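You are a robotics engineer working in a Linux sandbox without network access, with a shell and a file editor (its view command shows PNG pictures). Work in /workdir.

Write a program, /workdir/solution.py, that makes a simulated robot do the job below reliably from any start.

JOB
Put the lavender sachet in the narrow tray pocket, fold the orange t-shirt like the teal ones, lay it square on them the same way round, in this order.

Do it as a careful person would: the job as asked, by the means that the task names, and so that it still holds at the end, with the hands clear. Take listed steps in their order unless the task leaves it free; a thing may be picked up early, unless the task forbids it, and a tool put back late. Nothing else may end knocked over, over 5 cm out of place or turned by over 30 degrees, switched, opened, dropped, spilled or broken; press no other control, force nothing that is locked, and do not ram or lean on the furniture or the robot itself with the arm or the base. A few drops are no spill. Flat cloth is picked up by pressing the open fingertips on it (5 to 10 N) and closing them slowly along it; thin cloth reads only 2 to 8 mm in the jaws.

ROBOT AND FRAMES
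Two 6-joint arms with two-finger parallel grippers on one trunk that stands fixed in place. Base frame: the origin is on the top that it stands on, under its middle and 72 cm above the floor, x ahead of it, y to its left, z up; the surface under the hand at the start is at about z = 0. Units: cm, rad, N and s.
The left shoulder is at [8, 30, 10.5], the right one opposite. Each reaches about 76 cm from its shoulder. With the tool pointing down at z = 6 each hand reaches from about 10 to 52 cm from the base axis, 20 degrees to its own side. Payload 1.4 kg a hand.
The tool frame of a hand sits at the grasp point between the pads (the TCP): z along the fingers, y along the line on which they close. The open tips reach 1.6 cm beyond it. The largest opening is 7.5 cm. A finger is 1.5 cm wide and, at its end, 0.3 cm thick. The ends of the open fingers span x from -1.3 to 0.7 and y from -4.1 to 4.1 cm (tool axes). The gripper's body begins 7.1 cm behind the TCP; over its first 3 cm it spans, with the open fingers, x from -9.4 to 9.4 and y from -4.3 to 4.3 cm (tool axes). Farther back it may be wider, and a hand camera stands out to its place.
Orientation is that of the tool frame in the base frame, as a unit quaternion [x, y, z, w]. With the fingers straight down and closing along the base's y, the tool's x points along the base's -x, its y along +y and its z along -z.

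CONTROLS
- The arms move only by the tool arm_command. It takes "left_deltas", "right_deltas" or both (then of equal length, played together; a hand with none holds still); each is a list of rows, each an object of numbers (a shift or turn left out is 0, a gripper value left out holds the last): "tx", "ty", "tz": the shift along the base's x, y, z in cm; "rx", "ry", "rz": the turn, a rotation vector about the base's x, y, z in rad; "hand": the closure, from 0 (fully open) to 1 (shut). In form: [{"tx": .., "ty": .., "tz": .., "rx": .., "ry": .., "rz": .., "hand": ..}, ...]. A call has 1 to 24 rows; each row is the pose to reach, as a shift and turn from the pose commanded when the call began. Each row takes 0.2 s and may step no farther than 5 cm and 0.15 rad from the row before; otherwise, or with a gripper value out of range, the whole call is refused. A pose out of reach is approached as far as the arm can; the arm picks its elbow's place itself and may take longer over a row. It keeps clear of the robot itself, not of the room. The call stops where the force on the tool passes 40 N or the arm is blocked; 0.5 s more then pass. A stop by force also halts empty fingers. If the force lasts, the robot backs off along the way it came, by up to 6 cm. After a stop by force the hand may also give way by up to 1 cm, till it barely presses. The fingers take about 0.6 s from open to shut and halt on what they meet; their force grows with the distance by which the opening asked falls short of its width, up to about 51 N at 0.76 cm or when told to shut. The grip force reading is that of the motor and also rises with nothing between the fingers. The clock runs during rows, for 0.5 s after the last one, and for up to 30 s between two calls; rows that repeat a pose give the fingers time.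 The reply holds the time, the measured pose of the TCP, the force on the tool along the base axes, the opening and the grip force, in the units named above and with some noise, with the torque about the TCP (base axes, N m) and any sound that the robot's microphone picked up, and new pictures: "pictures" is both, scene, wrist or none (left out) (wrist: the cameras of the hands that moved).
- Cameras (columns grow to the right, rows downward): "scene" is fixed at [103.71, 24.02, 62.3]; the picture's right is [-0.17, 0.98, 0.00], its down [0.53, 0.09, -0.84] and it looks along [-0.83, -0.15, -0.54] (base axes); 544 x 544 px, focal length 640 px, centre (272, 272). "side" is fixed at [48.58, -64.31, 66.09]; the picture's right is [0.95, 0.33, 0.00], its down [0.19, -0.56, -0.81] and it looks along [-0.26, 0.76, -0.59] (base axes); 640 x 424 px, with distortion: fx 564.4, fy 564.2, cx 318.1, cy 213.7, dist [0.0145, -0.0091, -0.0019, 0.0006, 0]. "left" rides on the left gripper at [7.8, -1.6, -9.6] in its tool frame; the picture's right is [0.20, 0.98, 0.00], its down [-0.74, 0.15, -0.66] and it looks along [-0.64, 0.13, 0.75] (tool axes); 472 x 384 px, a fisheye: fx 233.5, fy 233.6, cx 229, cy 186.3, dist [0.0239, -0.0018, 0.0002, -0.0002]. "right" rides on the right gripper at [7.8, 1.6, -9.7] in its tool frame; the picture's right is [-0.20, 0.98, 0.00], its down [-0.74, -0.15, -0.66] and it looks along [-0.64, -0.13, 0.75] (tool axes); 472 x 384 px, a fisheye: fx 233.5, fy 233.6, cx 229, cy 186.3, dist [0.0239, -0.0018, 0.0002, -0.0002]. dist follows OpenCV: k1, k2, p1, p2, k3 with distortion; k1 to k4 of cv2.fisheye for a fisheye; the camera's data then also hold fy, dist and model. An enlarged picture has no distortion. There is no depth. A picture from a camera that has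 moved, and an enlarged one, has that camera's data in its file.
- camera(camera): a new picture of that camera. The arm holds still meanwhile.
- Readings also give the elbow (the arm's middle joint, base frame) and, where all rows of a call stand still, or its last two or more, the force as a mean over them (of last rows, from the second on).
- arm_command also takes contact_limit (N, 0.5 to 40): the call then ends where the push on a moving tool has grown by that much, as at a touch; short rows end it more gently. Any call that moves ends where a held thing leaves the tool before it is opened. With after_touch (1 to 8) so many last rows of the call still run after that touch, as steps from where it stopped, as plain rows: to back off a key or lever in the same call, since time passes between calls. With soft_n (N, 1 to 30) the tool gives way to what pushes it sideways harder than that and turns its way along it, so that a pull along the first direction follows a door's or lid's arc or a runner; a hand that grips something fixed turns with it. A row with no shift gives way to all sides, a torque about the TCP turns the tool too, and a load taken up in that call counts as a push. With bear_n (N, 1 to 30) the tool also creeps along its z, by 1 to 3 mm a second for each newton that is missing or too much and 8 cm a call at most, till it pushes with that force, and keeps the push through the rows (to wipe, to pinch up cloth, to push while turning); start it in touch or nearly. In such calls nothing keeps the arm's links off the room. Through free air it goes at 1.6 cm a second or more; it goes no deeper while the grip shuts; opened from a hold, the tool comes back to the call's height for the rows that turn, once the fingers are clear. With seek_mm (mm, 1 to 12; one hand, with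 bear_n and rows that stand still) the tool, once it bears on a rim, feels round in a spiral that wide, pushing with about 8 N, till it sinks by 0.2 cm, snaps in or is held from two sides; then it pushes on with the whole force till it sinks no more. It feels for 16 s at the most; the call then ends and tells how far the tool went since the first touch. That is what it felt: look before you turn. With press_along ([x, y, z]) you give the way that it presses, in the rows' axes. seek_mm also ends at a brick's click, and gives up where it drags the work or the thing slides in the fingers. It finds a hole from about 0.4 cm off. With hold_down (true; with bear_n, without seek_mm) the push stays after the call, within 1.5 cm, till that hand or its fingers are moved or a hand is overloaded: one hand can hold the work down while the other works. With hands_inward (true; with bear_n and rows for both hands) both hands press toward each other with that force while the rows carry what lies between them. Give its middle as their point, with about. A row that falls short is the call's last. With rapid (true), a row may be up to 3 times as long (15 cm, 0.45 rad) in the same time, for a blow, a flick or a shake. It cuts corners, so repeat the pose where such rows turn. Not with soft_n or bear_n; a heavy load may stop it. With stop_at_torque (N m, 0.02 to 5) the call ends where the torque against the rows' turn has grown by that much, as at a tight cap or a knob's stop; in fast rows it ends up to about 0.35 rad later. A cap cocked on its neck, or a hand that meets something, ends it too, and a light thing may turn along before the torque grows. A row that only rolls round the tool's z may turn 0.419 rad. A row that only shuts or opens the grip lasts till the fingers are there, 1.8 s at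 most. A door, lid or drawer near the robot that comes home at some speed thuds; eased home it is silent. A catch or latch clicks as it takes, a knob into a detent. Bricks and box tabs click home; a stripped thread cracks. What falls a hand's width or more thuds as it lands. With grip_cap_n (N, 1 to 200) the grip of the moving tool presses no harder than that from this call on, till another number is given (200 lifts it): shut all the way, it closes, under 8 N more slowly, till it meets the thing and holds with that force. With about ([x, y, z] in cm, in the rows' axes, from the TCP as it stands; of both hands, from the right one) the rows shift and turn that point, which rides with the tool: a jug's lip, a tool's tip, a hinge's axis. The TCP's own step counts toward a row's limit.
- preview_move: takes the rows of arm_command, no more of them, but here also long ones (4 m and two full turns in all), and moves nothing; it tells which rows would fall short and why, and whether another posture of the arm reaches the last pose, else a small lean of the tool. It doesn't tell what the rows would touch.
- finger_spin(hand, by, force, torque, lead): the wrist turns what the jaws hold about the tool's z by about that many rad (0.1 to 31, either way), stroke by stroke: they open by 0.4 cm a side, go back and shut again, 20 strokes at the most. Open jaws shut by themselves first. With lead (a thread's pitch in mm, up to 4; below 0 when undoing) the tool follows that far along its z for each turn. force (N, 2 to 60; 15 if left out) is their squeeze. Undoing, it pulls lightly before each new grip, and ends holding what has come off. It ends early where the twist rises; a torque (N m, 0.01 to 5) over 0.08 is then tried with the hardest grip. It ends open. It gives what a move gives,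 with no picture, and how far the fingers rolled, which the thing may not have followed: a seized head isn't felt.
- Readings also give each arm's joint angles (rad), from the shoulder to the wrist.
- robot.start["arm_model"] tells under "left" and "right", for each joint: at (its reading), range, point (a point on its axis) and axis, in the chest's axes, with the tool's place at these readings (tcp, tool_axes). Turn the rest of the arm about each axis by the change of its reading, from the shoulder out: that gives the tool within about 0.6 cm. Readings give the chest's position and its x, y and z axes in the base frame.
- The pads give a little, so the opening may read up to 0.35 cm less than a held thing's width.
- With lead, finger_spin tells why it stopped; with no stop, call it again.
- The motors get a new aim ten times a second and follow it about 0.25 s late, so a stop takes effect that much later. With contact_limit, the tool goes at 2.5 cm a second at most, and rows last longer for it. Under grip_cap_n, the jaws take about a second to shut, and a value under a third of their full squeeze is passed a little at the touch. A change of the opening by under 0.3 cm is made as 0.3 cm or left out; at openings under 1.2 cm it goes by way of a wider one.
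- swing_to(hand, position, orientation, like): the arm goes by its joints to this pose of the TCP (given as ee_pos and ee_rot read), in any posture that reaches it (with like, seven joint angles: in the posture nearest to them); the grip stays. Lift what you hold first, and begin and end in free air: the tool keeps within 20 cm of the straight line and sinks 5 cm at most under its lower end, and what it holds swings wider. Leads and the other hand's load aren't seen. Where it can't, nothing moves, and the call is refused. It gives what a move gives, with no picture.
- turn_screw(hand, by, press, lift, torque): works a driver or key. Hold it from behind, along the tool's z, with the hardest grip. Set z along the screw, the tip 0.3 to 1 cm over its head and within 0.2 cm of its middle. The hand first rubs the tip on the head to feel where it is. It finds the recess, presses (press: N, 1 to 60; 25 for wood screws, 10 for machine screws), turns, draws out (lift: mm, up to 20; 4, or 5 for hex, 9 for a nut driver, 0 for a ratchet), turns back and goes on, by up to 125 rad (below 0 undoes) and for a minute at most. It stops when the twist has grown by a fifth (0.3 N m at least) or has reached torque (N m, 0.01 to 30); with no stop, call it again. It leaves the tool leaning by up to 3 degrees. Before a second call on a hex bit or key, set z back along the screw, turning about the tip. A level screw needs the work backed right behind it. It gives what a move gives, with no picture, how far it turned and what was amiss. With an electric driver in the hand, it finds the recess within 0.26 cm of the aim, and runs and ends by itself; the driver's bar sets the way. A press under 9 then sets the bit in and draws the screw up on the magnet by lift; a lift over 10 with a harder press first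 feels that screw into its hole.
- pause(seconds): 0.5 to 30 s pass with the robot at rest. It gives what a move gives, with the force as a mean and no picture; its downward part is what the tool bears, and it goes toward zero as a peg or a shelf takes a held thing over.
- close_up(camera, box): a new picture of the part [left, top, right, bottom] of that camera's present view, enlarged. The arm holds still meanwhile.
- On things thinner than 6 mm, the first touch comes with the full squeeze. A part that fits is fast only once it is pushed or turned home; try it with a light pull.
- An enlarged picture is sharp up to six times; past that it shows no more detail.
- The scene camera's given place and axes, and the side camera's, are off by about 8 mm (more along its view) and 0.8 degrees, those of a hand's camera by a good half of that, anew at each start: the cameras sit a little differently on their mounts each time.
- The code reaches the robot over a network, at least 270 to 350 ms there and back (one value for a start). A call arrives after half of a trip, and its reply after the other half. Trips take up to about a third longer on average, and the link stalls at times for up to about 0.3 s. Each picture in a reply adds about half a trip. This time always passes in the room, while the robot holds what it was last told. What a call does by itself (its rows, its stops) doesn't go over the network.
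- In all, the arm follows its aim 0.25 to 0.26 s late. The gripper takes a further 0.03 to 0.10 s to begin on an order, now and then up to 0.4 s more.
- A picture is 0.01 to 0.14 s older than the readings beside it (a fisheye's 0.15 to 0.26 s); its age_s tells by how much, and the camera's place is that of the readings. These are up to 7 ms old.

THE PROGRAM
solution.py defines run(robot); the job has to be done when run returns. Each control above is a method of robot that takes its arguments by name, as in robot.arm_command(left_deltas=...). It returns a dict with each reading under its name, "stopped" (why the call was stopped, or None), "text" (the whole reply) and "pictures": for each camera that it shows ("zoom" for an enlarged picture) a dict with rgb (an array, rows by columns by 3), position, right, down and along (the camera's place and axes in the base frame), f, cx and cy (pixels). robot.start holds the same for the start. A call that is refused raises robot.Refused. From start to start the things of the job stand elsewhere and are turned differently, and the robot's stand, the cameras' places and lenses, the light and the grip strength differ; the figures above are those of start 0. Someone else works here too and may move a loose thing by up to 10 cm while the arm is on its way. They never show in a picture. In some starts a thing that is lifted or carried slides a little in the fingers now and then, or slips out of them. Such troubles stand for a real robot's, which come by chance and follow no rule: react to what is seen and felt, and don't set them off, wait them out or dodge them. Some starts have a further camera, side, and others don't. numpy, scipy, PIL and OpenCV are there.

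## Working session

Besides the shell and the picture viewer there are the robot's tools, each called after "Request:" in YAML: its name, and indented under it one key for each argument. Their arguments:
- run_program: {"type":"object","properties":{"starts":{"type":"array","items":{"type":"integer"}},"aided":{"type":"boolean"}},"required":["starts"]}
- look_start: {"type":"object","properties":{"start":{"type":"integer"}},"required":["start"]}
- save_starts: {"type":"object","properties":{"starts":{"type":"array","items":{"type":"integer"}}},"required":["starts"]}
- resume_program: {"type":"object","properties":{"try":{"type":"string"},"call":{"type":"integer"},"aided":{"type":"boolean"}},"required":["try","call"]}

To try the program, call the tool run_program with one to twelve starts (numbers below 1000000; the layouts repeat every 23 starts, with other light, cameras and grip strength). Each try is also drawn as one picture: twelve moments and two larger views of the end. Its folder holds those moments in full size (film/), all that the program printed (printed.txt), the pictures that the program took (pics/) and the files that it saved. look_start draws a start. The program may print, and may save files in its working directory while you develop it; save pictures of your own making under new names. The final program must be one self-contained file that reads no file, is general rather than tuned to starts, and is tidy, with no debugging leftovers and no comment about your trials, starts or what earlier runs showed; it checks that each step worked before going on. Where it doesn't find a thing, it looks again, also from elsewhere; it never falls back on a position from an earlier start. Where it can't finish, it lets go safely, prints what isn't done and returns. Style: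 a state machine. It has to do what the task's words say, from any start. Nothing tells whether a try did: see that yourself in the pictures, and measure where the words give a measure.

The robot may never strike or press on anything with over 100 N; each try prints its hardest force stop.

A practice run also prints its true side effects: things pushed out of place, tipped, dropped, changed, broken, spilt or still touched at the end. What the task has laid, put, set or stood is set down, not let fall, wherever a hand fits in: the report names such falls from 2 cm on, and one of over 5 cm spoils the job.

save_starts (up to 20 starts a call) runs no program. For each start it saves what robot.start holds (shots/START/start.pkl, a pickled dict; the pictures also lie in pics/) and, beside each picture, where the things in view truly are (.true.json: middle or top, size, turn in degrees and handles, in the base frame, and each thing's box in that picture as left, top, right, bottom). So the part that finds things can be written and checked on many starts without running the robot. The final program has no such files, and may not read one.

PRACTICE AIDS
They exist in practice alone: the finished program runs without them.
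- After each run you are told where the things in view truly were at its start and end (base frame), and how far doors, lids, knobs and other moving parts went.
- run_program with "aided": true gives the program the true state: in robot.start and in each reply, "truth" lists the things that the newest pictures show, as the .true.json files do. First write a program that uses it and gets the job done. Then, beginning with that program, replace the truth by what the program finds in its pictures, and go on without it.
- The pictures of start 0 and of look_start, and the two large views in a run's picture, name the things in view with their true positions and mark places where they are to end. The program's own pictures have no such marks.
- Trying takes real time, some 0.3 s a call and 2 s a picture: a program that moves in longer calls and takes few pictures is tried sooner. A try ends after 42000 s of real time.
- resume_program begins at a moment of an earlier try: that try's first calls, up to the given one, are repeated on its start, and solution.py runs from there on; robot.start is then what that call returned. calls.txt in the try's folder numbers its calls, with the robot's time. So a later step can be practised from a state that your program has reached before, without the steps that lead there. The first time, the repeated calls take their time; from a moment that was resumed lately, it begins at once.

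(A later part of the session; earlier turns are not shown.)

```bash
cd /workdir && sed -n 1,270p src/d_job.py
```

```text
# ---------------------------------------------------------------- handling cloth

PILE, TRAY, POCKET_FLOOR = (22.9, 18.9, 4.8), (33.6, 24.0, 2.4), 0.6
SHIRT_LENGTH, COLLAR = 42.8, 5.3
HOVER, THINNEST_HOLD = 4.8, 0.08
AHEAD = np.array([1.0, 0.0])


class Grip:
    """A corner or edge of the shirt and the way to take it: the inner finger lands `bite` from it, along `inward`."""

    def __init__(self, point, outward, inward, corner=False, offset=0.0, bite=3.3, opening=4.0, doubt=4.0, **attitude):
        self.point, self.outward, self.inward = point, unit(outward), unit(inward)
        self.corner, self.offset, self.bite, self.opening, self.doubt = corner, offset, bite, opening, doubt
        self.attitudes = attitudes(self.inward, **attitude)

    def inside(self, depth):
        return self.point + self.offset + depth * self.inward

    def middle(self):
        return self.inside(self.bite - self.opening / 2)

    def find(self, outline, reach):
        if self.corner:
            return outline.corner(self.outward, self.point, reach)
        return outline.edge(self.point, self.outward, reach)


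class Handling:
    """Looking at the shirt, taking hold of it and letting it go."""

    def __init__(self, robot):
        self.arms = Arms(robot)
        self.eyes = Eyes(self.arms)
        self.lane, self.table = 0.0, None

    def outline(self, *views):
        outline = Outline()
        for view in views:
            outline.add(view, self.table)
        return outline

    def parked(self, hand):
        p = [26, self.lane + SIDE[hand] * 26, 19]
        return To(p, tool(0.3 * azimuth(hand, p)))

    def park(self):
        """Takes the hands out of the scene camera's view, and a picture with it."""
        step = {hand: self.parked(hand) for hand in HANDS}
        if 'scene' not in self.arms.reading['pictures'] or any(norm(step[hand].p - self.arms.aim[hand][0]) > 0.1 for hand in HANDS):
            self.arms.move(step, look='scene')

    def overview(self, z=0.3):
        self.park()
        outline = self.outline(self.eyes.scene(z))
        if area(outline.cloth) < 100:
            raise Trouble('the shirt is not in sight')
        return outline

    def abreast(self, x, span, z, R=None, rows=1):
        """A step that holds the hands side by side over the lane."""
        places = {hand: [x, self.lane + SIDE[hand] * span / 2, z] for hand in HANDS}
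        return {hand: To(p, R[hand] if R else tool(azimuth(hand, p)), rows=rows) for hand, p in places.items()}

    def shifted(self, hands, level, up, jaws=None, rows=1):
        """A step that shifts hands from where they are now; `level` gives each hand's shift along the table."""
        return {hand: To(off_base(hand, self.arms.aim[hand][0] + at(level(hand), up)), None, jaws, rows) for hand in hands}

    def look_closely(self, hand, grip, z=0.2, farther=0.0):
        """Moves a grip to where the hand's camera sees it, if that is within its doubt or `farther` beyond."""
        reach = grip.doubt + farther
        found = grip.find(self.outline(self.eyes.hand(hand, z)), reach + 1)
        if found is not None and norm(found - grip.point) < reach:
            if grip.corner and not farther:
                self.eyes.calibrate((at(grip.point, z), at(found, z)))
            grip.point = found

    def pinch_attitudes(self, grips):
        return self.arms.choose({hand: ([at(grip.middle(), z) for z in (-0.5, HOVER)], *grip.attitudes) for hand, grip in grips.items()})

    def pinch(self, grips):
        """Takes the grips, a dict by hand, pressing the open fingertips on the cloth and closing them along it."""
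        arms, R = self.arms, self.pinch_attitudes(grips)
        for hand, grip in grips.items():
            grip.inward = unit(R[hand][:2, 1] * np.sign(R[hand][:2, 1] @ grip.inward))
        empty = grips

        def step(z, opening=1.0, rows=1):
            return {hand: To(at(grip.middle(), z), R[hand], opening * grip.opening, rows) for hand, grip in empty.items()}

        for attempt in range(3):
            if attempt:
                arms.move(step(0.8, rows=4), step(HOVER), look='wrist')
            else:
                arms.move(step(HOVER + 3), step(HOVER), look='wrist')
            for hand, grip in empty.items():
                self.look_closely(hand, grip, farther=3.0 * attempt)
            self.shut(step(2.2, rows=2), step(-0.7, rows=3), step(-0.8), step(-1.1 - 0.3 * attempt, 0, 5), step(-0.9, 0, 2))
            empty = {hand: grip for hand, grip in grips.items() if arms.width(hand) < THINNEST_HOLD}
            if not empty:
                return
        raise Trouble('the fingers keep closing on nothing')

    def shut(self, *steps):
        """Plays steps that end with shut jaws; cloth that escapes a finger on the way doesn't end them."""
        try:
            self.arms.move(*steps)
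        except Slipped:
            self.arms.move(steps[-1], steps[-1])

    def gather(self, grips, more_dip):
        """Takes a stack of layers by its sides: the inner fingers hold it down and the outer ones push its edges up to them."""
        arms, R = self.arms, self.pinch_attitudes(grips)

        def step(closure, z, rows=1):
            poses = {}
            for hand, grip in grips.items():
                opening, leant = (1 - closure) * grip.opening, lean(R[hand], grip.inward, closure * more_dip)
                to_inner = leant[:, 1] * np.sign(leant[:2, 1] @ grip.inward) * opening / 2
                middle = grip.inside(grip.bite - 0.8 * closure) - to_inner[:2]
                poses[hand] = To(at(middle, z + abs(to_inner[2])), leant, opening, rows)
            return poses

        arms.move(step(0, HOVER + 3), step(0, HOVER), look='wrist')
        for hand, grip in grips.items():
            self.look_closely(hand, grip, 0.8)
        self.shut(step(0, 2.5, 2), step(0, -0.4, 3), step(0, -0.5), step(0.5, -0.5, 4), step(1, -0.3, 4), step(1, -0.2, 2))
        if min(map(arms.width, grips)) < THINNEST_HOLD:
            raise Trouble('the fingers missed the folded shirt')

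    def swing_over(self, landings, count=6, stride=3.0):
        """Carries the hands in arcs to their landings, a dict of hand -> (position, orientation, height of the arc)."""
        steps = [{} for _ in range(count)]
        for hand, (p, R, height) in landings.items():
            start, R_start = at(self.arms.aim[hand][0], 0.2), self.arms.aim[hand][1]
            for step, f in zip(steps, np.arange(1, count + 1) / count):
                level = start + (p - start) * (1 - math.cos(f * math.pi)) / 2
                z = start[2] + f * (p[2] - start[2]) + height * math.sin(f * math.pi)
                step[hand] = To(at(level, z), turn(f * turn_between(R_start, R)) @ R_start)
        self.carry(*steps, stride=stride)

    def carry(self, *steps, **options):
        """Moves with cloth in the hands, and checks that it stayed there."""
        holding = [hand for hand in HANDS if self.arms.jaws[hand] == 0]
        self.arms.move(*steps, **options)
        if any(self.arms.width(hand) < THINNEST_HOLD for hand in holding):
            raise Slipped('the cloth has left the fingers')

    def let_go(self, wipes):
        """Opens the hands and draws each along its wipe, which rolls out the pinched tuft, then lifts them."""
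        def step(share, up, rows):
            return self.shifted(wipes, lambda hand: share * wipes[hand], up, 2.8, rows)

        self.arms.move(step(0.4, 0.1, 3), step(1.0, 0.3, 2), step(1.25, 7.0, 2))


# ---------------------------------------------------------------- the job

Part = namedtuple('Part', 'stations held unfolded widest crease ahead bite z')


class Job(Handling):
    """The state machine. Each state looks, checks what came before, acts, and returns the next state."""

    MOST_VISITS = 10
    PARTS = (Part((4, 7), 7, 15.0, 12.0, 8.2, 0.0, 2.5, 1.3), Part((27, 30, 33), 30, 18.7, 12.6, 8.8, 1.5, 2.8, 1.7))

    def __init__(self, robot):
        super().__init__(robot)
        self.pile = self.shirt = None
        self.table_edge = 0.0
        self.visits, self.folds = Counter(), Counter()
        self.to_do = ['put the sachet in the pocket', 'fold the t-shirt', 'lay it on the pile']

    def run(self):
        state = self.survey
        while state and self.visits[state] < self.MOST_VISITS:
            self.visits[state] += 1
            try:
                state = state()
            except Trouble as trouble:
                print(f'{state.__name__}: {trouble}')
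                state = self.recover(state)
        self.release_all()
        print('Not done: ' + '; '.join(self.to_do) if self.to_do else 'Done.')

    def done(self, task):
        self.to_do = [other for other in self.to_do if task not in other]

    def recover(self, state):
        self.release_all()
        return self.take_first_sleeve if state == self.spread_by_sleeves else state

    def release_all(self):
        """Sets down what the hands hold and takes them out of the way."""
        arms = self.arms
        holding = [hand for hand in HANDS if arms.jaws[hand] < 2.5]
        try:
            if holding:
                arms.move({hand: To(at(arms.aim[hand][0], 2 + arms.space.height(arms.aim[hand][0][:2]))) for hand in holding})
                self.let_go({hand: np.zeros(2) for hand in holding})
            self.park()
        except Trouble as trouble:
            print(f'letting go: {trouble}')

    # ---- the pile and the sachet

    def survey(self):
        self.park()
        self.find_pile()
        self.find_pocket()
        self.lane = float(np.clip(self.pile.point(-8)[1] - 34, -17, 3))
        return self.stow_sachet

    def find_pile(self):
        """Finds the pile in the scene picture, then exactly with the left hand's camera."""
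        seen = self.eyes.scene(3.8).pile()
        if seen is None:
            raise Trouble('the teal pile is not in sight')
        self.set_pile(Frame(seen.point(-1.5), seen.along))
        for _ in range(2):
            self.arms.move({'left': To(at(self.pile.point(-5), 9), tool(angle(seen.along)), WIDE_OPEN)}, look='wrist')
            close = self.eyes.hand('left', 3.8).pile()
            if close is None:
                raise Trouble("the teal pile doesn't show from close by")
            shift = norm(close.origin - self.pile.origin)
            self.set_pile(Frame(close.point(0.4, -0.3), close.along + seen.along))
            if shift < 2.0:
                break

    def set_pile(self, pile):
        """Takes the frame at the pile's far edge; the tray and its pocket lie around it."""
        self.pile = pile
        middle, tray = (Frame(pile.point(ahead - PILE[0] / 2), pile.along) for ahead in (0.0, 3.2))
        self.pocket = Frame(pile.point(4.95), pile.along)
        self.arms.space.blocks, self.arms.space.wall = [(tray, TRAY), (middle, PILE)], tray.origin[1] + 26
        self.over_pile = middle.covers(GRID, PILE, 5.0)
        self.beside_tray = (GRID[..., 0] > 9) & (tray.t(GRID) < -13) & (tray.t(GRID) > -80)

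    def find_pocket(self):
        """Looks down into the pocket, with the hand turned as it will be with the sachet."""
        place = self.pocket.origin
        self.arms.move({'left': To(at(place, 9), tool(self.sachet_yaw(place, self.pocket.across)), WIDE_OPEN)},
                       {'left': To(at(place, 6), rows=2)}, look='wrist')
        self.pocket = self.eyes.hand('left', TRAY[2]).pocket(self.pocket) or self.pocket

    def find_sachet(self):
        self.park()
        sachet = self.eyes.scene(1.3).sachet()
        for y in self.pile.origin[1] - np.array([0, 18, 36]):
            if sachet is None:
                self.arms.move({'left': To([42, y, 14], tool(azimuth('left', [42, y])), WIDE_OPEN)}, look='wrist')
                sachet = self.eyes.hand('left', 1.3).sachet()
        if sachet is None:
            raise Trouble('the sachet is not in sight')
        return sachet

    @staticmethod
    def sachet_yaw(xy, along):
        """The yaw at which the left hand closes across a sachet lying at xy."""
        return angle(along * np.sign(along @ heading(azimuth('left', xy) - 0.3)))

    def stow_sachet(self):
        arms, seen = self.arms, self.find_sachet()
        yaw = self.sachet_yaw(seen.origin, seen.along)
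        hover = 4.2 + arms.space.height(seen.origin)
        arms.move({'left': To(at(seen.origin, 9), tool(yaw), WIDE_OPEN)}, {'left': To(at(seen.origin, hover))}, look='wrist')
        sachet = self.eyes.hand('left', 1.4).sachet()
```

```bash
cd /workdir && sed -n 270,501p src/d_job.py; cat dev/v016.py dev/trace.py build.sh
```

```text
        sachet = self.eyes.hand('left', 1.4).sachet()
        if sachet is None or norm(sachet.origin - seen.origin) > 3.8 or abs(sachet.along @ seen.across) > 0.4:
            raise Trouble('the sachet is no longer where it was seen')
        self.eyes.calibrate((at(seen.origin, 1.3), at(sachet.origin, 1.3)))
        arms.move({'left': To(at(sachet.origin, hover - 0.5), rows=2)}, {'left': To(at(sachet.origin, 0.7), rows=4)})
        arms.move({'left': To(jaws=0)}, grip_cap_n=12)
        if not 3.0 < arms.width('left') < 4.7:
            arms.move({'left': To(jaws=WIDE_OPEN, rows=3)}, {'left': To(at(sachet.origin, 9))})
            raise Trouble('the fingers missed the sachet')
        seated = min(arms.pose('left')[0][2], 1.5) + POCKET_FLOOR
        place, gate = self.pocket.origin, self.pocket.point(1.5, -11)
        final_yaw = self.sachet_yaw(place, self.pocket.across)
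        arms.move({'left': To(at(sachet.origin, 4.4), rows=2)}, {'left': To(at(gate, 4.4), tool((yaw + final_yaw) / 2))},
                  {'left': To(at(place, 4.4), tool(final_yaw))}, stride=3.0)
        # A hand that stops too high has met a wall of the pocket.
        for shift in (0.0, 0.7, -0.7, 1.4, -1.4, 0.0):
            place = self.pocket.point(shift)
            arms.move({'left': To(at(arms.aim['left'][0], 4.4), rows=2)}, {'left': To(at(place, 4.4), rows=2)},
                      {'left': To(at(place, 1.3), rows=5)}, {'left': To()})
            if arms.pose('left')[0][2] < max(seated, 1.7) + 0.55:
                break
        arms.move({'left': To(jaws=4.9, rows=3)}, {'left': To(at(place, 6.5), rows=4)}, {'left': To(jaws=WIDE_OPEN, rows=2)},
                  grip_cap_n=200, look='wrist')
        return self.check_sachet

    def check_sachet(self):
        sachet = self.eyes.hand('left', 1.7).sachet()
        if sachet is None or not self.pocket.covers(sachet.origin, (3.4, 16)) or abs(sachet.along @ self.pocket.along) > 0.45:
            return self.stow_sachet
        self.done('sachet')
        self.park()
        self.table_edge = self.eyes.scene(0.0).table_edge(self.lane) + 0.4
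        self.table = self.beside_tray & (GRID[..., 0] < self.table_edge - 1.2)
        return self.take_first_sleeve

    # ---- spreading the shirt

    def take_first_sleeve(self):
        """Lifts the sleeve that sticks out of the heap toward the tray, which draws the other one out."""
        outline, outward = self.overview(), heading(1.9)
        corner = outline.corner(outward, outline.middle(), 25)
        if corner is None:
            raise Trouble('no sleeve shows')
        middle = self.outline(self.eyes.scene(4.0)).middle()
        self.pinch({'left': Grip(corner, outward, unit(middle - corner) - outward, corner=True, bite=3.5, turned=[-1])})
        y = np.clip(corner[1] + 21, self.lane + 14, self.lane + 22)
        self.carry(self.shifted(['left'], lambda hand: np.zeros(2), 5.4, rows=2), {'left': To([32, y - 5, 16.5], tool(-0.6))},
                   {'left': To([33, y, 28.5], tool(-0.5))}, look='scene')
        return self.spread_by_sleeves

    def spread_by_sleeves(self):
        """Hangs the shirt between its sleeves and lays it down, the hem toward the robot."""
        around = self.arms.aim['left'][0][:2] - [3, 24]
        corner = self.outline(self.eyes.scene(0.3)).corner(heading(-1.9), around, 11)
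        if corner is None:
            raise Trouble("the second sleeve doesn't show")
        self.pinch({'right': Grip(corner, heading(-2.2), heading(0.8), corner=True, bite=3.4, turned=[1])})
        far = min(55, self.table_edge - 3.5)
        self.carry(self.shifted(['right'], lambda hand: np.zeros(2), 5.4, rows=2),
                   self.abreast(28, 34, 30.5), self.abreast(24, 41, 38.5, rows=4))
        self.carry(self.abreast(30, 41, 27.5), self.abreast(far - 12, 41, 12.5), self.abreast(far, 41, 2.0))
        self.let_go({hand: np.zeros(2) for hand in HANDS})
        return self.spread_by_hem

    @staticmethod
    def near_corners(outline):
        """The two corners of the shirt that are nearest the robot, and the frame between them."""
        frame = Frame(outline.middle(), AHEAD)
        for _ in range(2):
            corners = {hand: outline.corner(unit(SIDE[hand] * frame.across - 1.2 * frame.along), frame.origin, 40) for hand in HANDS}
            if any(corner is None for corner in corners.values()) or norm(corners['left'] - corners['right']) < 9:
                raise Trouble("the hem's corners don't show")
            frame = Frame((corners['left'] + corners['right']) / 2, left_of(corners['right'] - corners['left']))
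        return corners, frame

    def collar_points(self, outline, frame):
        """The two points of the collar, which reach farthest along the frame. A hand looks if they may be out of sight."""
        def far_end():
            return Frame(frame.point(frame.s(GRID[largest(outline.cloth)]).max() - 1), frame.along)

        if not outline.seen[far_end().covers(GRID, (3.5, 15))].all():
            self.arms.move({'left': To(at(far_end().origin, 7), tool(angle(frame.along)), WIDE_OPEN)}, look='wrist')
            outline.add(self.eyes.hand('left', 0.3), self.table)
        points = {hand: outline.corner(frame.along, far_end().point(0, SIDE[hand] * COLLAR), 4.5) for hand in HANDS}
        if any(point is None for point in points.values()):
            raise Trouble("the collar doesn't show")
        return points

    def measure(self, outline):
        """Sets the spread shirt's frame, from the middle of its hem toward its collar, and tells whether it lies flat."""
        _, hem = self.near_corners(outline)
        sides = [[outline.edge(hem.point(s, SIDE[hand] * 15), SIDE[hand] * hem.across, 6) for hand in HANDS] for s in range(6, 21, 3)]
        sides = np.array([pair for pair in sides if all(edge is not None for edge in pair)])
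        if len(sides) < 2:
            raise Trouble("the shirt's sides don't show")
        waist, width = sides.mean((0, 1)), np.median(norm(sides[:, 0] - sides[:, 1]))
        collar = self.collar_points(outline, Frame(waist, hem.along))
        neck, spread = (collar['left'] + collar['right']) / 2, collar['left'] - collar['right']
        axis = Frame(waist, neck - waist)
        middle = axis.point(axis.s(hem.origin))
        edge = outline.edge(middle, -axis.along, half=6)
        self.shirt = Frame(middle if edge is None else edge, axis.along)
        return width > 28.5 and self.shirt.s(neck) > 1.32 * width and spread @ axis.across > 8.6 and abs(spread @ axis.along) < 1.5

    def spread_by_hem(self):
        """Hangs the shirt by the corners of its hem and draws it out on the table, the collar away from the robot."""
        corners, hem = self.near_corners(self.overview())
        self.pinch({hand: Grip(corners[hand], SIDE[hand] * hem.across - hem.along, 0.5 * hem.along - SIDE[hand] * hem.across,
                               corner=True, offset=0.7 * hem.along, turned=[SIDE[hand]]) for hand in HANDS})
        near, span = np.clip(self.table_edge - SHIRT_LENGTH - 0.7, 12.5, 21), 26.5
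        ends = self.abreast(near, span, 1.4)
        R = self.arms.choose({hand: ([np.array(ends[hand].p)], *attitudes(0.2 * AHEAD - [0, SIDE[hand]], turned=[SIDE[hand]], firm=0.3))
                              for hand in HANDS})
        self.carry(self.shifted(HANDS, lambda hand: 2 * hem.along, 6.4, rows=2), self.abreast(near + 24, span, 28.5),
                   self.abreast(near + 41, span, 46), self.abreast(near + 43, span, 45, rows=3),
                   self.abreast(near + 36.5, span, 37.5), self.abreast(near + 18, span, 17.5),
                   self.abreast(near + 6, span, 5.5, R), self.abreast(near, span, 1.4, R, rows=3))
        self.let_go({hand: np.zeros(2) for hand in HANDS})
        return self.check_flat

    def check_flat(self):
        flat = self.measure(self.overview())
        return self.fold_sides if flat or self.visits[self.spread_by_hem] >= 4 else self.spread_by_hem

    # ---- folding

    def half_width(self, outline, hand, stations):
        """How far the shirt reaches out on a hand's side, at most, at these distances from the hem."""
        outward = SIDE[hand] * self.shirt.across
        edges = [outline.edge(self.shirt.point(s) + 15 * outward, outward, reach=11) for s in stations]
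        return max((SIDE[hand] * self.shirt.t(edge) for edge in edges if edge is not None), default=None)

    def fold_sides(self):
        """Folds in the next part of a side that still reaches out too far."""
        outline = self.overview(0.8)
        for hand in HANDS:
            for part in self.PARTS:
                reach = self.half_width(outline, hand, part.stations)
                if (reach or part.unfolded * (not self.folds[hand, part])) > part.widest and self.folds[hand, part] < 2:
                    self.folds[hand, part] += 1
                    self.fold_part(hand, part, reach or part.unfolded)
                    return self.fold_sides
        return self.fold_in_half

    def fold_part(self, hand, part, reach):
        shirt, outward = self.shirt, SIDE[hand] * self.shirt.across
        grip = Grip(shirt.point(part.held) + reach * outward, outward, -outward, bite=part.bite, opening=part.bite + 0.8)
        self.pinch({hand: grip})
        held = grip.inside(grip.bite)
        landing = held - 2 * max((held - shirt.origin) @ outward - part.crease, 1.5) * outward + part.ahead * shirt.along
        height = max(3.2, 0.36 * norm(landing - grip.middle()))
        self.swing_over({hand: (at(landing, part.z), lean(self.arms.aim[hand][1], outward, 0.45), height)})
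        self.let_go({hand: -2.5 * outward})

    LANDING, HELD, INNER, RELEASE, LEAN = 1.8, 4.5, 4.0, 2.4, 0.1

    def fold_in_half(self):
        """Takes both shoulders with the flaps under them and lays the collar just beyond the hem."""
        shirt = self.shirt
        collar = self.collar_points(self.overview(0.5), shirt)
        neck = (collar['left'] + collar['right']) / 2
        grips = {}
        for hand in HANDS:
            outward = SIDE[hand] * shirt.across
            grips[hand] = Grip(neck + 7.4 * outward - 1.1 * shirt.along, shirt.along, -shirt.along - 0.42 * outward, offset=0.8 * outward,
                               bite=4.0, opening=4.8, doubt=1.5, tilt=0.5, turned=[SIDE[hand]])
        self.pinch(grips)
        landings = {hand: shirt.point(self.LANDING, shirt.t(grip.middle()) - shirt.t(neck)) for hand, grip in grips.items()}
        self.swing_over({hand: (at(landings[hand], 3.0), self.arms.aim[hand][1], 10.5) for hand in HANDS}, count=8, stride=3.5)
        self.let_go({hand: -2.5 * shirt.along for hand in HANDS})
        return self.check_fold

    @staticmethod
    def extents(frame, points):
        """The near, far, right and left bounds of points in a frame."""
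        return (*np.percentile(frame.s(points), [0.5, 99]), *np.percentile(frame.t(points), [0.7, 99.3]))

    def check_fold(self):
        self.packet = GRID[largest(self.overview(1.7).cloth)]
        near, far, right, left = self.extents(self.shirt, self.packet)
        if far - near > 30:
            return self.fold_in_half
        self.done('fold')
        return self.stack

    # ---- onto the pile

    def stack(self):
        """Lifts the folded shirt by the sides of its open end and lays it on the pile, the fold first."""
        arms, shirt, held = self.arms, self.shirt, self.HELD
        near, far, right, left = self.extents(shirt, self.packet)
        sides = self.extents(shirt, self.packet[abs(shirt.s(self.packet) - held) < 1.5])[:1:-1]
        bite = np.clip((sides[0] - sides[1]) / 2 - self.INNER, 4.0, 6.1)
        grips = {hand: Grip(shirt.point(held, t), SIDE[hand] * shirt.across, -SIDE[hand] * shirt.across, bite=bite, opening=bite + 1.4,
                            doubt=2.0, dip=0.2, turned=[SIDE[hand]], firm=2.0) for hand, t in zip(HANDS, sides)}
        self.gather(grips, 0.25)
        start = Frame((grips['left'].point + grips['right'].point) / 2, shirt.along)
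        end = Frame(self.pile.point(held - 0.4 - (near + far + PILE[0]) / 2, (sum(sides) - left - right) / 2), self.pile.along)
        half_span = norm(grips['left'].point - grips['right'].point) / 2 - bite + 1.1
        hang, top = far - held, PILE[2]
        R_start = {hand: lean(arms.aim[hand][1], grip.inward, self.LEAN) for hand, grip in grips.items()}
        R_end = {hand: turn([0, 0, angle(end.along) - angle(start.along)]) @ R for hand, R in R_start.items()}

        def step(frame, s, z, rows=1):
            R = R_start if frame is start else R_end
            return {hand: To(at(frame.point(s, SIDE[hand] * half_span), z), R[hand], rows=rows) for hand in HANDS}

        self.carry(step(start, 0.7, 4, 3), step(start, 0.3 * hang, 0.65 * hang), stride=3.0)
        self.carry(step(start, hang - 5, top + hang + 1.5), step(end, hang - 5, top + hang + 1.5),
                   step(end, hang - 5, top + hang, 3), stride=3.2, look='scene')
        self.carry(step(end, hang - 6, top + 0.72 * hang), step(end, 3, top + 5.5),
                   step(end, 0, top + self.RELEASE + 0.3), step(end, 0, top + self.RELEASE, 2), stride=2.2, look='scene')

        def withdrawn(out, up, rows):
            return {hand: To(arms.aim[hand][0] + at(SIDE[hand] * out * end.across, up), None, 3.0, rows) for hand in HANDS}

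        arms.move(withdrawn(1.5, 0.6, 4), withdrawn(bite + 0.5, 0.6, 4), withdrawn(bite + 1.5, 8, 2))
        return self.check_stack

    def check_stack(self):
        self.park()
        cloth = self.eyes.scene(PILE[2] + 1.5).shirt(self.table | self.over_pile)
        if cloth is None:
            raise Trouble('the shirt is not in sight')
        self.errors = np.array(self.extents(self.pile, GRID[cloth])) - [-PILE[0], 0, -PILE[1] / 2, PILE[1] / 2]
        if abs(self.errors).max() < 2.5:
            self.done('pile')
        return None


def run(robot):
    Job(robot).run()

ORDER = [6, 7, 9, 11, 13, 14, 16, 17, 18, 19, 21, 22]
def variants(job, n):
    v = ORDER.index(n) if n in ORDER else n
    job.LANDING = (1.8, 2.8)[v % 2]
    job.HELD, job.INNER = ((4.5, 4.0), (4.0, 4.6), (5.0, 3.6))[v % 3]
    job.RELEASE, job.LEAN = ((2.4, 0.1), (1.9, 0.0))[v // 2 % 2]
    log('VARIANT', job.LANDING, job.HELD, job.INNER, job.RELEASE, job.LEAN)

_check_stack = Job.check_stack
def check_stack(self):
    _check_stack(self)
    self.arms.move({'left': To(at(self.pile.point(-10), 15), tool(angle(self.pile.along) - 1.3), WIDE_OPEN)}, look='wrist')
Job.check_stack = check_stack
DEV['retrace'] = ('check_stack',)
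LIMIT = 290


# ================= dev trace (not part of the final program)
import json, os, time, traceback
_log = None
def log(*a):
    global _log
    if _log is None: _log = open('log.txt', 'w')
    print(*a, file=_log, flush=True)
def start_no(): return int(os.getcwd().split('start')[-1].split('_')[0])
r1 = lambda v: np.round(np.asarray(v, float), 1).tolist()
class Stop(Exception): pass
LIMIT = 260
DEV = {'truth': [], 'calls': 0}
def true(name, top=False):
    c = [t for t in DEV['truth'] if name in t['name']]
    return max(c, key=lambda t: t.get('centre', [0, 0, 0])[2]) if c else None

_send = Arms.send
def send(self, rows, options):
    t = time.time(); n = max(map(len, rows.values()))
    g = gap(*(spheres(h, *(tuple(np.array([r[k] for r in rows[h]]) for k in (0, 1)) if h in rows else self.aim[h])) for h in HANDS)).min()
    try: _send(self, rows, options)
    except Trouble as e:
        log('  FAULT', e, '|', self.reading['text'][:300].replace('\n', ' ')); raise
    finally:
        r = self.reading
        if r.get('truth'): DEV['truth'] = r['truth']
        log(f"[{r['time_s']:.1f} real {time.time() - t:.0f}] n{n} gap{g:.1f}", *(f"{h[0]} cmd{r1(rows[h][-1][0])} at{r1(self.pose(h)[0])} Fz{r[h + '_force'][2]} w{self.width(h)}" for h in rows), '/'.join(r.get('pictures') or ()) if options.get('pictures') else '')
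    if r['time_s'] > LIMIT: raise Stop
Arms.send = send

def zoom(job, tag):
    s = true('orange'); p = job.arms.reading['pictures'].get('scene')
    if s is None or p is None: return
    log('TRUTH', tag, job.arms.reading['time_s'], json.dumps(s))
    u = project(job.eyes.picture('scene'), np.array(s['corners'] + s['own_corners']))
    lo, hi = np.clip(u.min(0) - 35, 0, 500), np.clip(u.max(0) + 35, 40, 543)
    job.arms.robot.close_up(camera='scene', box=[int(v) for v in (*lo, *hi)])

_move = Arms.move
def move(self, *steps, **k):
    _move(self, *steps, **k)
    if k.get('look') == 'scene' and DEV['job'].table is not None and DEV.get('touched'):
        DEV['touched'] = False; zoom(DEV['job'], DEV['state'])
Arms.move = move

_carry = Handling.carry
def carry(self, *steps, **k):
    DEV['touched'] = True; _carry(self, *steps, **k)
Handling.carry = carry

_close = Handling.look_closely
def look_closely(self, hand, grip, z=0.2, farther=0.0):
    seen = grip.point; _close(self, hand, grip, z, farther); s = true('orange'); R = self.arms.aim[hand][1]; err = ''
    if grip.corner and s:
        oc = np.array(s['own_corners'])[:, :2]; i = norm(oc - grip.point).argmin(); err = f'corner{i} scene_err {r1(seen - oc[i])} wrist_err {r1(grip.point - oc[i])}'
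    log('  GRIP', hand, r1(grip.point), 'moved', r1(grip.point - seen), err, 'yaw', round(math.degrees(angle(-R[:, 0]))), 'z', np.round(R[:, 2], 2).tolist())
Handling.look_closely = look_closely

_pile = Job.set_pile
def set_pile(self, pile):
    _pile(self, pile); t = true('teal'); po = true('pocket')
    if t and po:
        f = Frame(t['centre'][:2], heading(math.radians(t['yaw'] - 90))); c = pile.point(-PILE[0] / 2)
        log('  PILE err s', r1(f.s(c)), 't', r1(f.t(c)), 'yaw', r1(math.degrees(wrap(angle(pile.along) - angle(f.along)))), 'pocket', r1(f.s(self.pocket.origin) - f.s(np.array(po['top'][:2]))))
Job.set_pile = set_pile

_measure = Job.measure
def measure(self, outline):
    c = _measure(self, outline); s = true('orange')
    log('  MEASURE hem', r1(self.shirt.origin), 'dir', r1(math.degrees(angle(self.shirt.along))), 'flat', c, 'area', round(area(outline.cloth)),
        'neck s,t', s and r1([self.shirt.s(np.array(s['neck'][:2])), self.shirt.t(np.array(s['neck'][:2]))]))
    return c
Job.measure = measure

_half = Job.half_width
def half_width(self, outline, hand, stations):
    v = _half(self, outline, hand, stations); log('  half_width', hand, stations, v and r1(v)); return v
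Job.half_width = half_width

_extents = Job.extents
def extents(frame, points):
    v = _extents(frame, points); log('  extents', r1(v)); return v
Job.extents = staticmethod(extents)

_collar = Job.collar_points
def collar_points(self, outline, frame):
    v = _collar(self, outline, frame); log('  collar', [r1([frame.s(p), frame.t(p)]) for p in v.values()]); return v
Job.collar_points = collar_points

_pocket = Job.find_pocket
def find_pocket(self):
    _pocket(self); po = true('pocket')
    if po:
        f = Frame(po['top'][:2], heading(math.radians(po['yaw'] - 90))); log('  POCKET err s', r1(f.s(self.pocket.origin)), 'yaw', r1(math.degrees(wrap(angle(self.pocket.along) - angle(f.along)))))
Job.find_pocket = find_pocket

def traced(name):
    f = getattr(Job, name)
    def g(self):
        DEV['state'] = name; log('STATE', name)
        try: return f(self)
        except Trouble as e: log('TROUBLE', name, e); DEV['touched'] = True; raise
    g.__name__ = name; setattr(Job, name, g)

def verdict():
    s, t, sa, po = true('orange'), true('teal'), true('sachet'), true('pocket')
    if not (s and t): return
    f = Frame(t['centre'][:2], heading(math.radians(t['yaw'] - 90))); q = np.array(s['corners'] + s['own_corners'] + [s['neck']])
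    log('END', json.dumps(DEV['truth'])); t0 = DEV['teal0']
    log('TEAL moved', r1(np.array(t['centre']) - t0['centre']), t['yaw'] - t0['yaw'], 'errors', r1(getattr(DEV['job'], 'errors', [])))
    log('VERDICT s', r1(f.s(q[:4, :2])), 't', r1(f.t(q[:4, :2])), 'top', s['top_z'], 'neck', r1([f.s(q[8, :2]), f.t(q[8, :2]), q[8, 2]]), 'own', [r1([f.s(p[:2]), f.t(p[:2]), p[2]]) for p in q[4:8]])

def variants(job, n): pass

def run(robot):
    DEV['truth'] = robot.start.get('truth', []); DEV['teal0'] = true('teal')
    try:
        job = DEV['job'] = Job(robot); variants(job, start_no())
        for name in ('survey', 'stow_sachet', 'check_sachet', 'take_first_sleeve', 'spread_by_sleeves', 'spread_by_hem', 'check_flat', 'fold_sides', 'fold_in_half', 'check_fold', 'stack', 'check_stack'):
            if getattr(Job, name).__qualname__.startswith('Job') or name in DEV.get('retrace', ()): traced(name)
        job.run()
    except Stop: log('STOP'); print('time limit')
    except Exception as e: log('CRASH', traceback.format_exc()); print('crash', str(e)[:80])
    verdict()
#!/bin/bash
# build.sh [extra dev files]: no arguments = the final program
cd /workdir && cat src/a_kin.py src/b_arms.py src/c_see.py src/d_job.py "$@" > solution.py
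```

```bash
cd /workdir && cat sheet2.py fin.py pk.py /tmp/flat.py dev/vt2.py 2>/dev/null | head -170; ls runs/ | tail -30
```

```text
"""sheet2.py out cell run tags starts... : one row per start; tags = comma list of tag[:index] of the traced zooms"""
import sys,glob,json,os,numpy as np,cv2
out,cell,run,tags=sys.argv[1],int(sys.argv[2]),sys.argv[3],sys.argv[4].split(',')
rows=[]
for n in sys.argv[5:]:
    d=f'runs/{run}_start{n}'; T=[l.split()[1] for l in open(d+'/log.txt') if l.startswith('TRUTH')]; zs=sorted(glob.glob(d+'/pics/*_zoom.png')); ims=[]
    for t in tags:
        name,_,i=t.partition(':'); c=np.zeros((int(cell*.85),cell,3),np.uint8); fs=[z for k,z in zip(T,zs) if k==name]
        try:
            f=fs[int(i or 0)]; im=cv2.imread(f); s=min(cell/im.shape[1],c.shape[0]/im.shape[0]); im=cv2.resize(im,None,fx=s,fy=s,interpolation=cv2.INTER_AREA)[:c.shape[0],:cell]; c[:im.shape[0],:im.shape[1]]=im
            for col,w in (((0,0,0),3),((255,255,255),1)): cv2.putText(c,n+':'+os.path.basename(f)[:3],(2,12),0,.45,col,w)
        except IndexError: pass
        ims.append(c)
    rows.append(np.hstack(ims))
k=int(os.environ.get('K',1)); rows+=[rows[0]*0]*(-len(rows)%k)
cv2.imwrite(out,np.vstack([np.hstack(rows[i:i+k]) for i in range(0,len(rows),k)]))
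"""fin.py run starts... : final scene crop and last wrist picture rectified, with the pile's true outline"""
exec(open('/workdir/dev/vt2.py').read())
run=sys.argv[1]; ims=[]; C=int(os.environ.get('C',310))
for n in map(int,sys.argv[2:]):
    d=f'runs/{run}_start{n}'; L=open(d+'/log.txt').read().splitlines(); E=json.loads([l for l in L if l.startswith('END')][-1][4:])
    t=max((t for t in E if 'teal' in t['name']),key=lambda t:t['centre'][2]); s=[t for t in E if 'orange' in t['name']][0]; f=Frame(t['centre'][:2],heading(math.radians(t['yaw']-90)))
    c=pic(sorted(glob.glob(d+'/pics/*_scene.png'))[-1]); u=project(c,np.array([at(f.point(2),5)]))[0].astype(int)
    im=cv2.copyMakeBorder(c['rgb'][:,:,::-1].copy(),200,200,200,200,0)[u[1]+200-115:u[1]+200+115,u[0]+200-115:u[0]+200+115]; im=cv2.resize(im,(C,C),interpolation=cv2.INTER_CUBIC); ims.append(im)
    w=sorted(glob.glob(d+'/pics/*_left.png'))[-1]
    ims.append(draw(handview(n,w,6.5),f.origin,17,None,[(s['neck'],(0,0,255))],f'{n}',C,[(rect(f,(22.9,18.9)),(255,255,0)),(np.array(s['corners']),(0,255,0))]))
grid(ims,int(os.environ.get('K',6)))
"""pk.py run starts: packet truth on the table (shirt frame), while held on the pile and at the end (pile frame)"""
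exec(open('/workdir/dev/vt2.py').read())
run=sys.argv[1]; ims=[]
R=lambda v:np.round(np.array(v,float),1).tolist()
for n in map(int,sys.argv[2:]):
    d=f'runs/{run}_start{n}'; L=open(d+'/log.txt').read().splitlines(); E=json.loads([l for l in L if l.startswith('END')][-1][4:])
    m=re.search(r'hem (\[.*?\]) dir (\S+)',[l for l in L if 'MEASURE' in l][-1]); S=Frame(eval(m[1]),heading(math.radians(float(m[2]))))
    t=max((t for t in E if 'teal' in t['name']),key=lambda t:t['centre'][2]); P=Frame(t['centre'][:2],heading(math.radians(t['yaw']-90)))
    st=stages(d); print('==',n,[l for l in L if 'VARIANT' in l][0],'dir',m[2],[l for l in L if 'PILE err' in l][-1].strip())
    def show(tag,f,s):
        q=np.array(s['corners']+s['own_corners'][:2]+[s['neck']]); c=np.c_[f.s(q[:,:2]),f.t(q[:,:2]),q[:,2]]; b=c[:4]; o=np.argsort(b[:,0]); nr,fr=b[o[:2]],b[o[2:]]; nr,fr=nr[np.argsort(-nr[:,1])],fr[np.argsort(-fr[:,1])]
        print(f'  {tag:6s} near',R(nr[:,:2]),'far',R(fr[:,:2]),'hem',R(c[4:6,:2]),'neck',R(c[6]),'top',s['top_z'],s['lies_open'])
    a=[x for x in st if x[0]=='check_fold'][-1]; show('table',S,a[1])
    i=[k for k,l in enumerate(L) if l.startswith('STATE stack')][0]; print('  ',[l.strip() for l in L[i:i+3]][1:], [R([S.s(np.array(eval(g))),S.t(np.array(eval(g)))]) for l in L[i:i+8] for g in re.findall(r'GRIP \w+ (\[.*?\])',l)])
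    W=[l for l in L[i:] if l.startswith('[') and 'l cmd' in l and 'r cmd' in l]
    for l,f in ((W[1],S),(W[4],P)): print('   hands',[(R([f.s(np.array(eval(p))[:2]),f.t(np.array(eval(p))[:2]),eval(p)[2]]),w) for p,w in re.findall(r'at(\[.*?\]) Fz\S+ (w\S+)',l)],end='')
    print()
    b=[x for x in st if x[0]=='stack']; show('held',P,b[-1][1]); show('end',P,[t for t in E if 'orange' in t['name']][0])
    v=View(pic(a[2]),1.7); ims.append(draw(v,S.point(9),17,v.shirt(tablemask(n)),[],str(n),270)); z=cv2.imread(b[-1][3]); ims.append(cv2.resize(z,(270,270),interpolation=cv2.INTER_AREA))
grid(ims,6)
exec(open('/workdir/dev/vt2.py').read())
run=sys.argv[1]; tags=sys.argv[2].split(','); ims=[]
for n in map(int,sys.argv[3:]):
    d=f'runs/{run}_start{n}'
    if not os.path.exists(d+'/log.txt'): continue
    st=stages(d)
    for tg in tags:
        name,_,i=tg.partition(':'); c=[x for x in st if x[0]==name]
        try: tag,t,f,z=c[int(i or 0)]
        except IndexError: ims.append(np.zeros((310,310,3),np.uint8)); continue
        v=View(pic(f),0.4); m=v.shirt(tablemask(n))
        pts=[(p,(0,255,0)) for p in t['own_corners']]+[(t['neck'],(0,0,255))]
        ims.append(draw(v,GRID[m].mean(0),27,m,pts,f'{n}:{no(f)}',310))
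grid(ims,6)
"""helpers for offline vision tests (src version)"""
import sys,glob,json,re,time,pickle,os
for f in ('a_kin','b_arms','c_see'): exec(open(f'/workdir/src/{f}.py').read())
EDGE={0:62,1:62,2:62,3:62,4:62,5:67,6:62,7:62,8:62,9:60,10:67,11:62,12:62,13:59,14:62,15:54.5,16:67,17:62,18:59,19:62,20:62,21:62,22:62}
ORDER=[6,7,9,11,13,14,16,17,18,19,21,22]
def things(n): return json.load(open(f'/workdir/shots/{n%23}/pics/000_scene.true.json'))['things']
def thing(n,name): return max((t for t in things(n) if name in t['name']),key=lambda t:t.get('centre',[0,0,0])[2])
def tablemask(n):
    t=thing(n,'laundry tray'); f=Frame(t['centre'][:2],heading(math.radians(t['yaw']-90)))
    return (GRID[...,0]>9)&(GRID[...,0]<EDGE[n%23]-1.5)&(f.t(GRID)<-13)&(f.t(GRID)>-80)
def pic(f):
    c=json.load(open(f[:-4]+'.json')); c['rgb']=cv2.imread(f)[:,:,::-1].copy()
    for k in('position','right','down','along'): c[k]=np.array(c[k])
    return c
def tip(c,h):
    s=SIDE[h]; C=np.array([[.2*s,.98,0],[-.74,.15*s,-.66],[-.64,.13*s,.75]]); R=np.array([c['right'],c['down'],c['along']]).T@C
    U,_,V=np.linalg.svd(R); R=U@V
    return c['position']+R@[-7.8,1.6*s,11.25],R
_m={}
def handview(n,f,z):
    h='left' if 'left' in os.path.basename(f) else 'right'; c=pic(f); p,R=tip(c,h); d=os.path.dirname(f)
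    if (d,h) not in _m:
        c0=pic(f'{d}/000_{h}.png'); e=mount_error(c0,*tip(c0,h),7.5); _m[d,h]=np.zeros(3) if e is None else e
    c['position']=c['position']+R@_m[d,h]; return View(c,z,p)
def draw(v,centre,reach,mask=None,pts=(),text='',size=None,polys=()):
    im=(np.clip(v.rgb,0,1)*255).astype(np.uint8)[:,:,::-1].copy(); im[~v.seen]//=3
    px=lambda p:tuple(int(round(x)) for x in ((np.asarray(p)[:2]-CORNER)*SCALE)[::-1])
    if mask is not None: cv2.drawContours(im,cv2.findContours(mask.astype(np.uint8),cv2.RETR_LIST,cv2.CHAIN_APPROX_NONE)[0],-1,(255,0,0),1)
    for P,col in polys: cv2.polylines(im,[np.array([px(p) for p in P])],True,col,1)
    for p,col in pts:
        if p is not None: cv2.circle(im,px(p),2,col,-1)
    r=int(reach*SCALE); c=px(centre); im=cv2.copyMakeBorder(im,300,300,300,300,0)[c[1]+300-r:c[1]+300+r,c[0]+300-r:c[0]+300+r][::-1,::-1].copy()
    if size: im=cv2.resize(im,(size,size),interpolation=cv2.INTER_AREA if size<2*r else cv2.INTER_LINEAR)
    cv2.putText(im,text,(2,11),0,.4,(0,0,0),3); cv2.putText(im,text,(2,11),0,.4,(255,255,255),1); return im
def rect(f,size): return [f.point(a*size[0]/2,b*size[1]/2) for a,b in((1,1),(1,-1),(-1,-1),(-1,1))]
def grid(ims,cols,out='/tmp/a.png'):
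    ims=list(ims)+[ims[0]*0]*(-len(ims)%cols); cv2.imwrite(out,np.vstack([np.hstack(ims[i:i+cols]) for i in range(0,len(ims),cols)]))
def truths(d): return {l.split()[1]:json.loads(l[l.index('{'):]) for l in open(d+'/log.txt') if l.startswith('TRUTH')}
no=lambda f:int(os.path.basename(f)[:3])
def stages(d):
    """(state tag, truth, scene file, zoom file) for each zoom of a traced run"""
    T=[(l.split()[1],json.loads(l[l.index('{'):])) for l in open(d+'/log.txt') if l.startswith('TRUTH')]
    zs=sorted(glob.glob(d+'/pics/*_zoom.png'))
    return [(tag,t,f"{d}/pics/{no(z)-1:03d}_scene.png",z) for (tag,t),z in zip(T,zs)]
014_start2
014_start20
014_start3
014_start4
014_start5
014_start8
015_start0
015_start1
015_start10
015_start12
015_start14
015_start15
015_start2
015_start20
015_start3
015_start4
015_start5
015_start8
016_start11
016_start13
016_start14
016_start16
016_start17
016_start18
016_start19
016_start21
016_start22
016_start6
016_start7
016_start9
```

```bash
cd /workdir && K=2 python sheet2.py /tmp/a.png 190 016 check_flat:0,check_flat:-1,fold_sides:-1,check_fold:0 6 7 9 11 13 14 17 18 19 21 22
```

```text
(no output)
```

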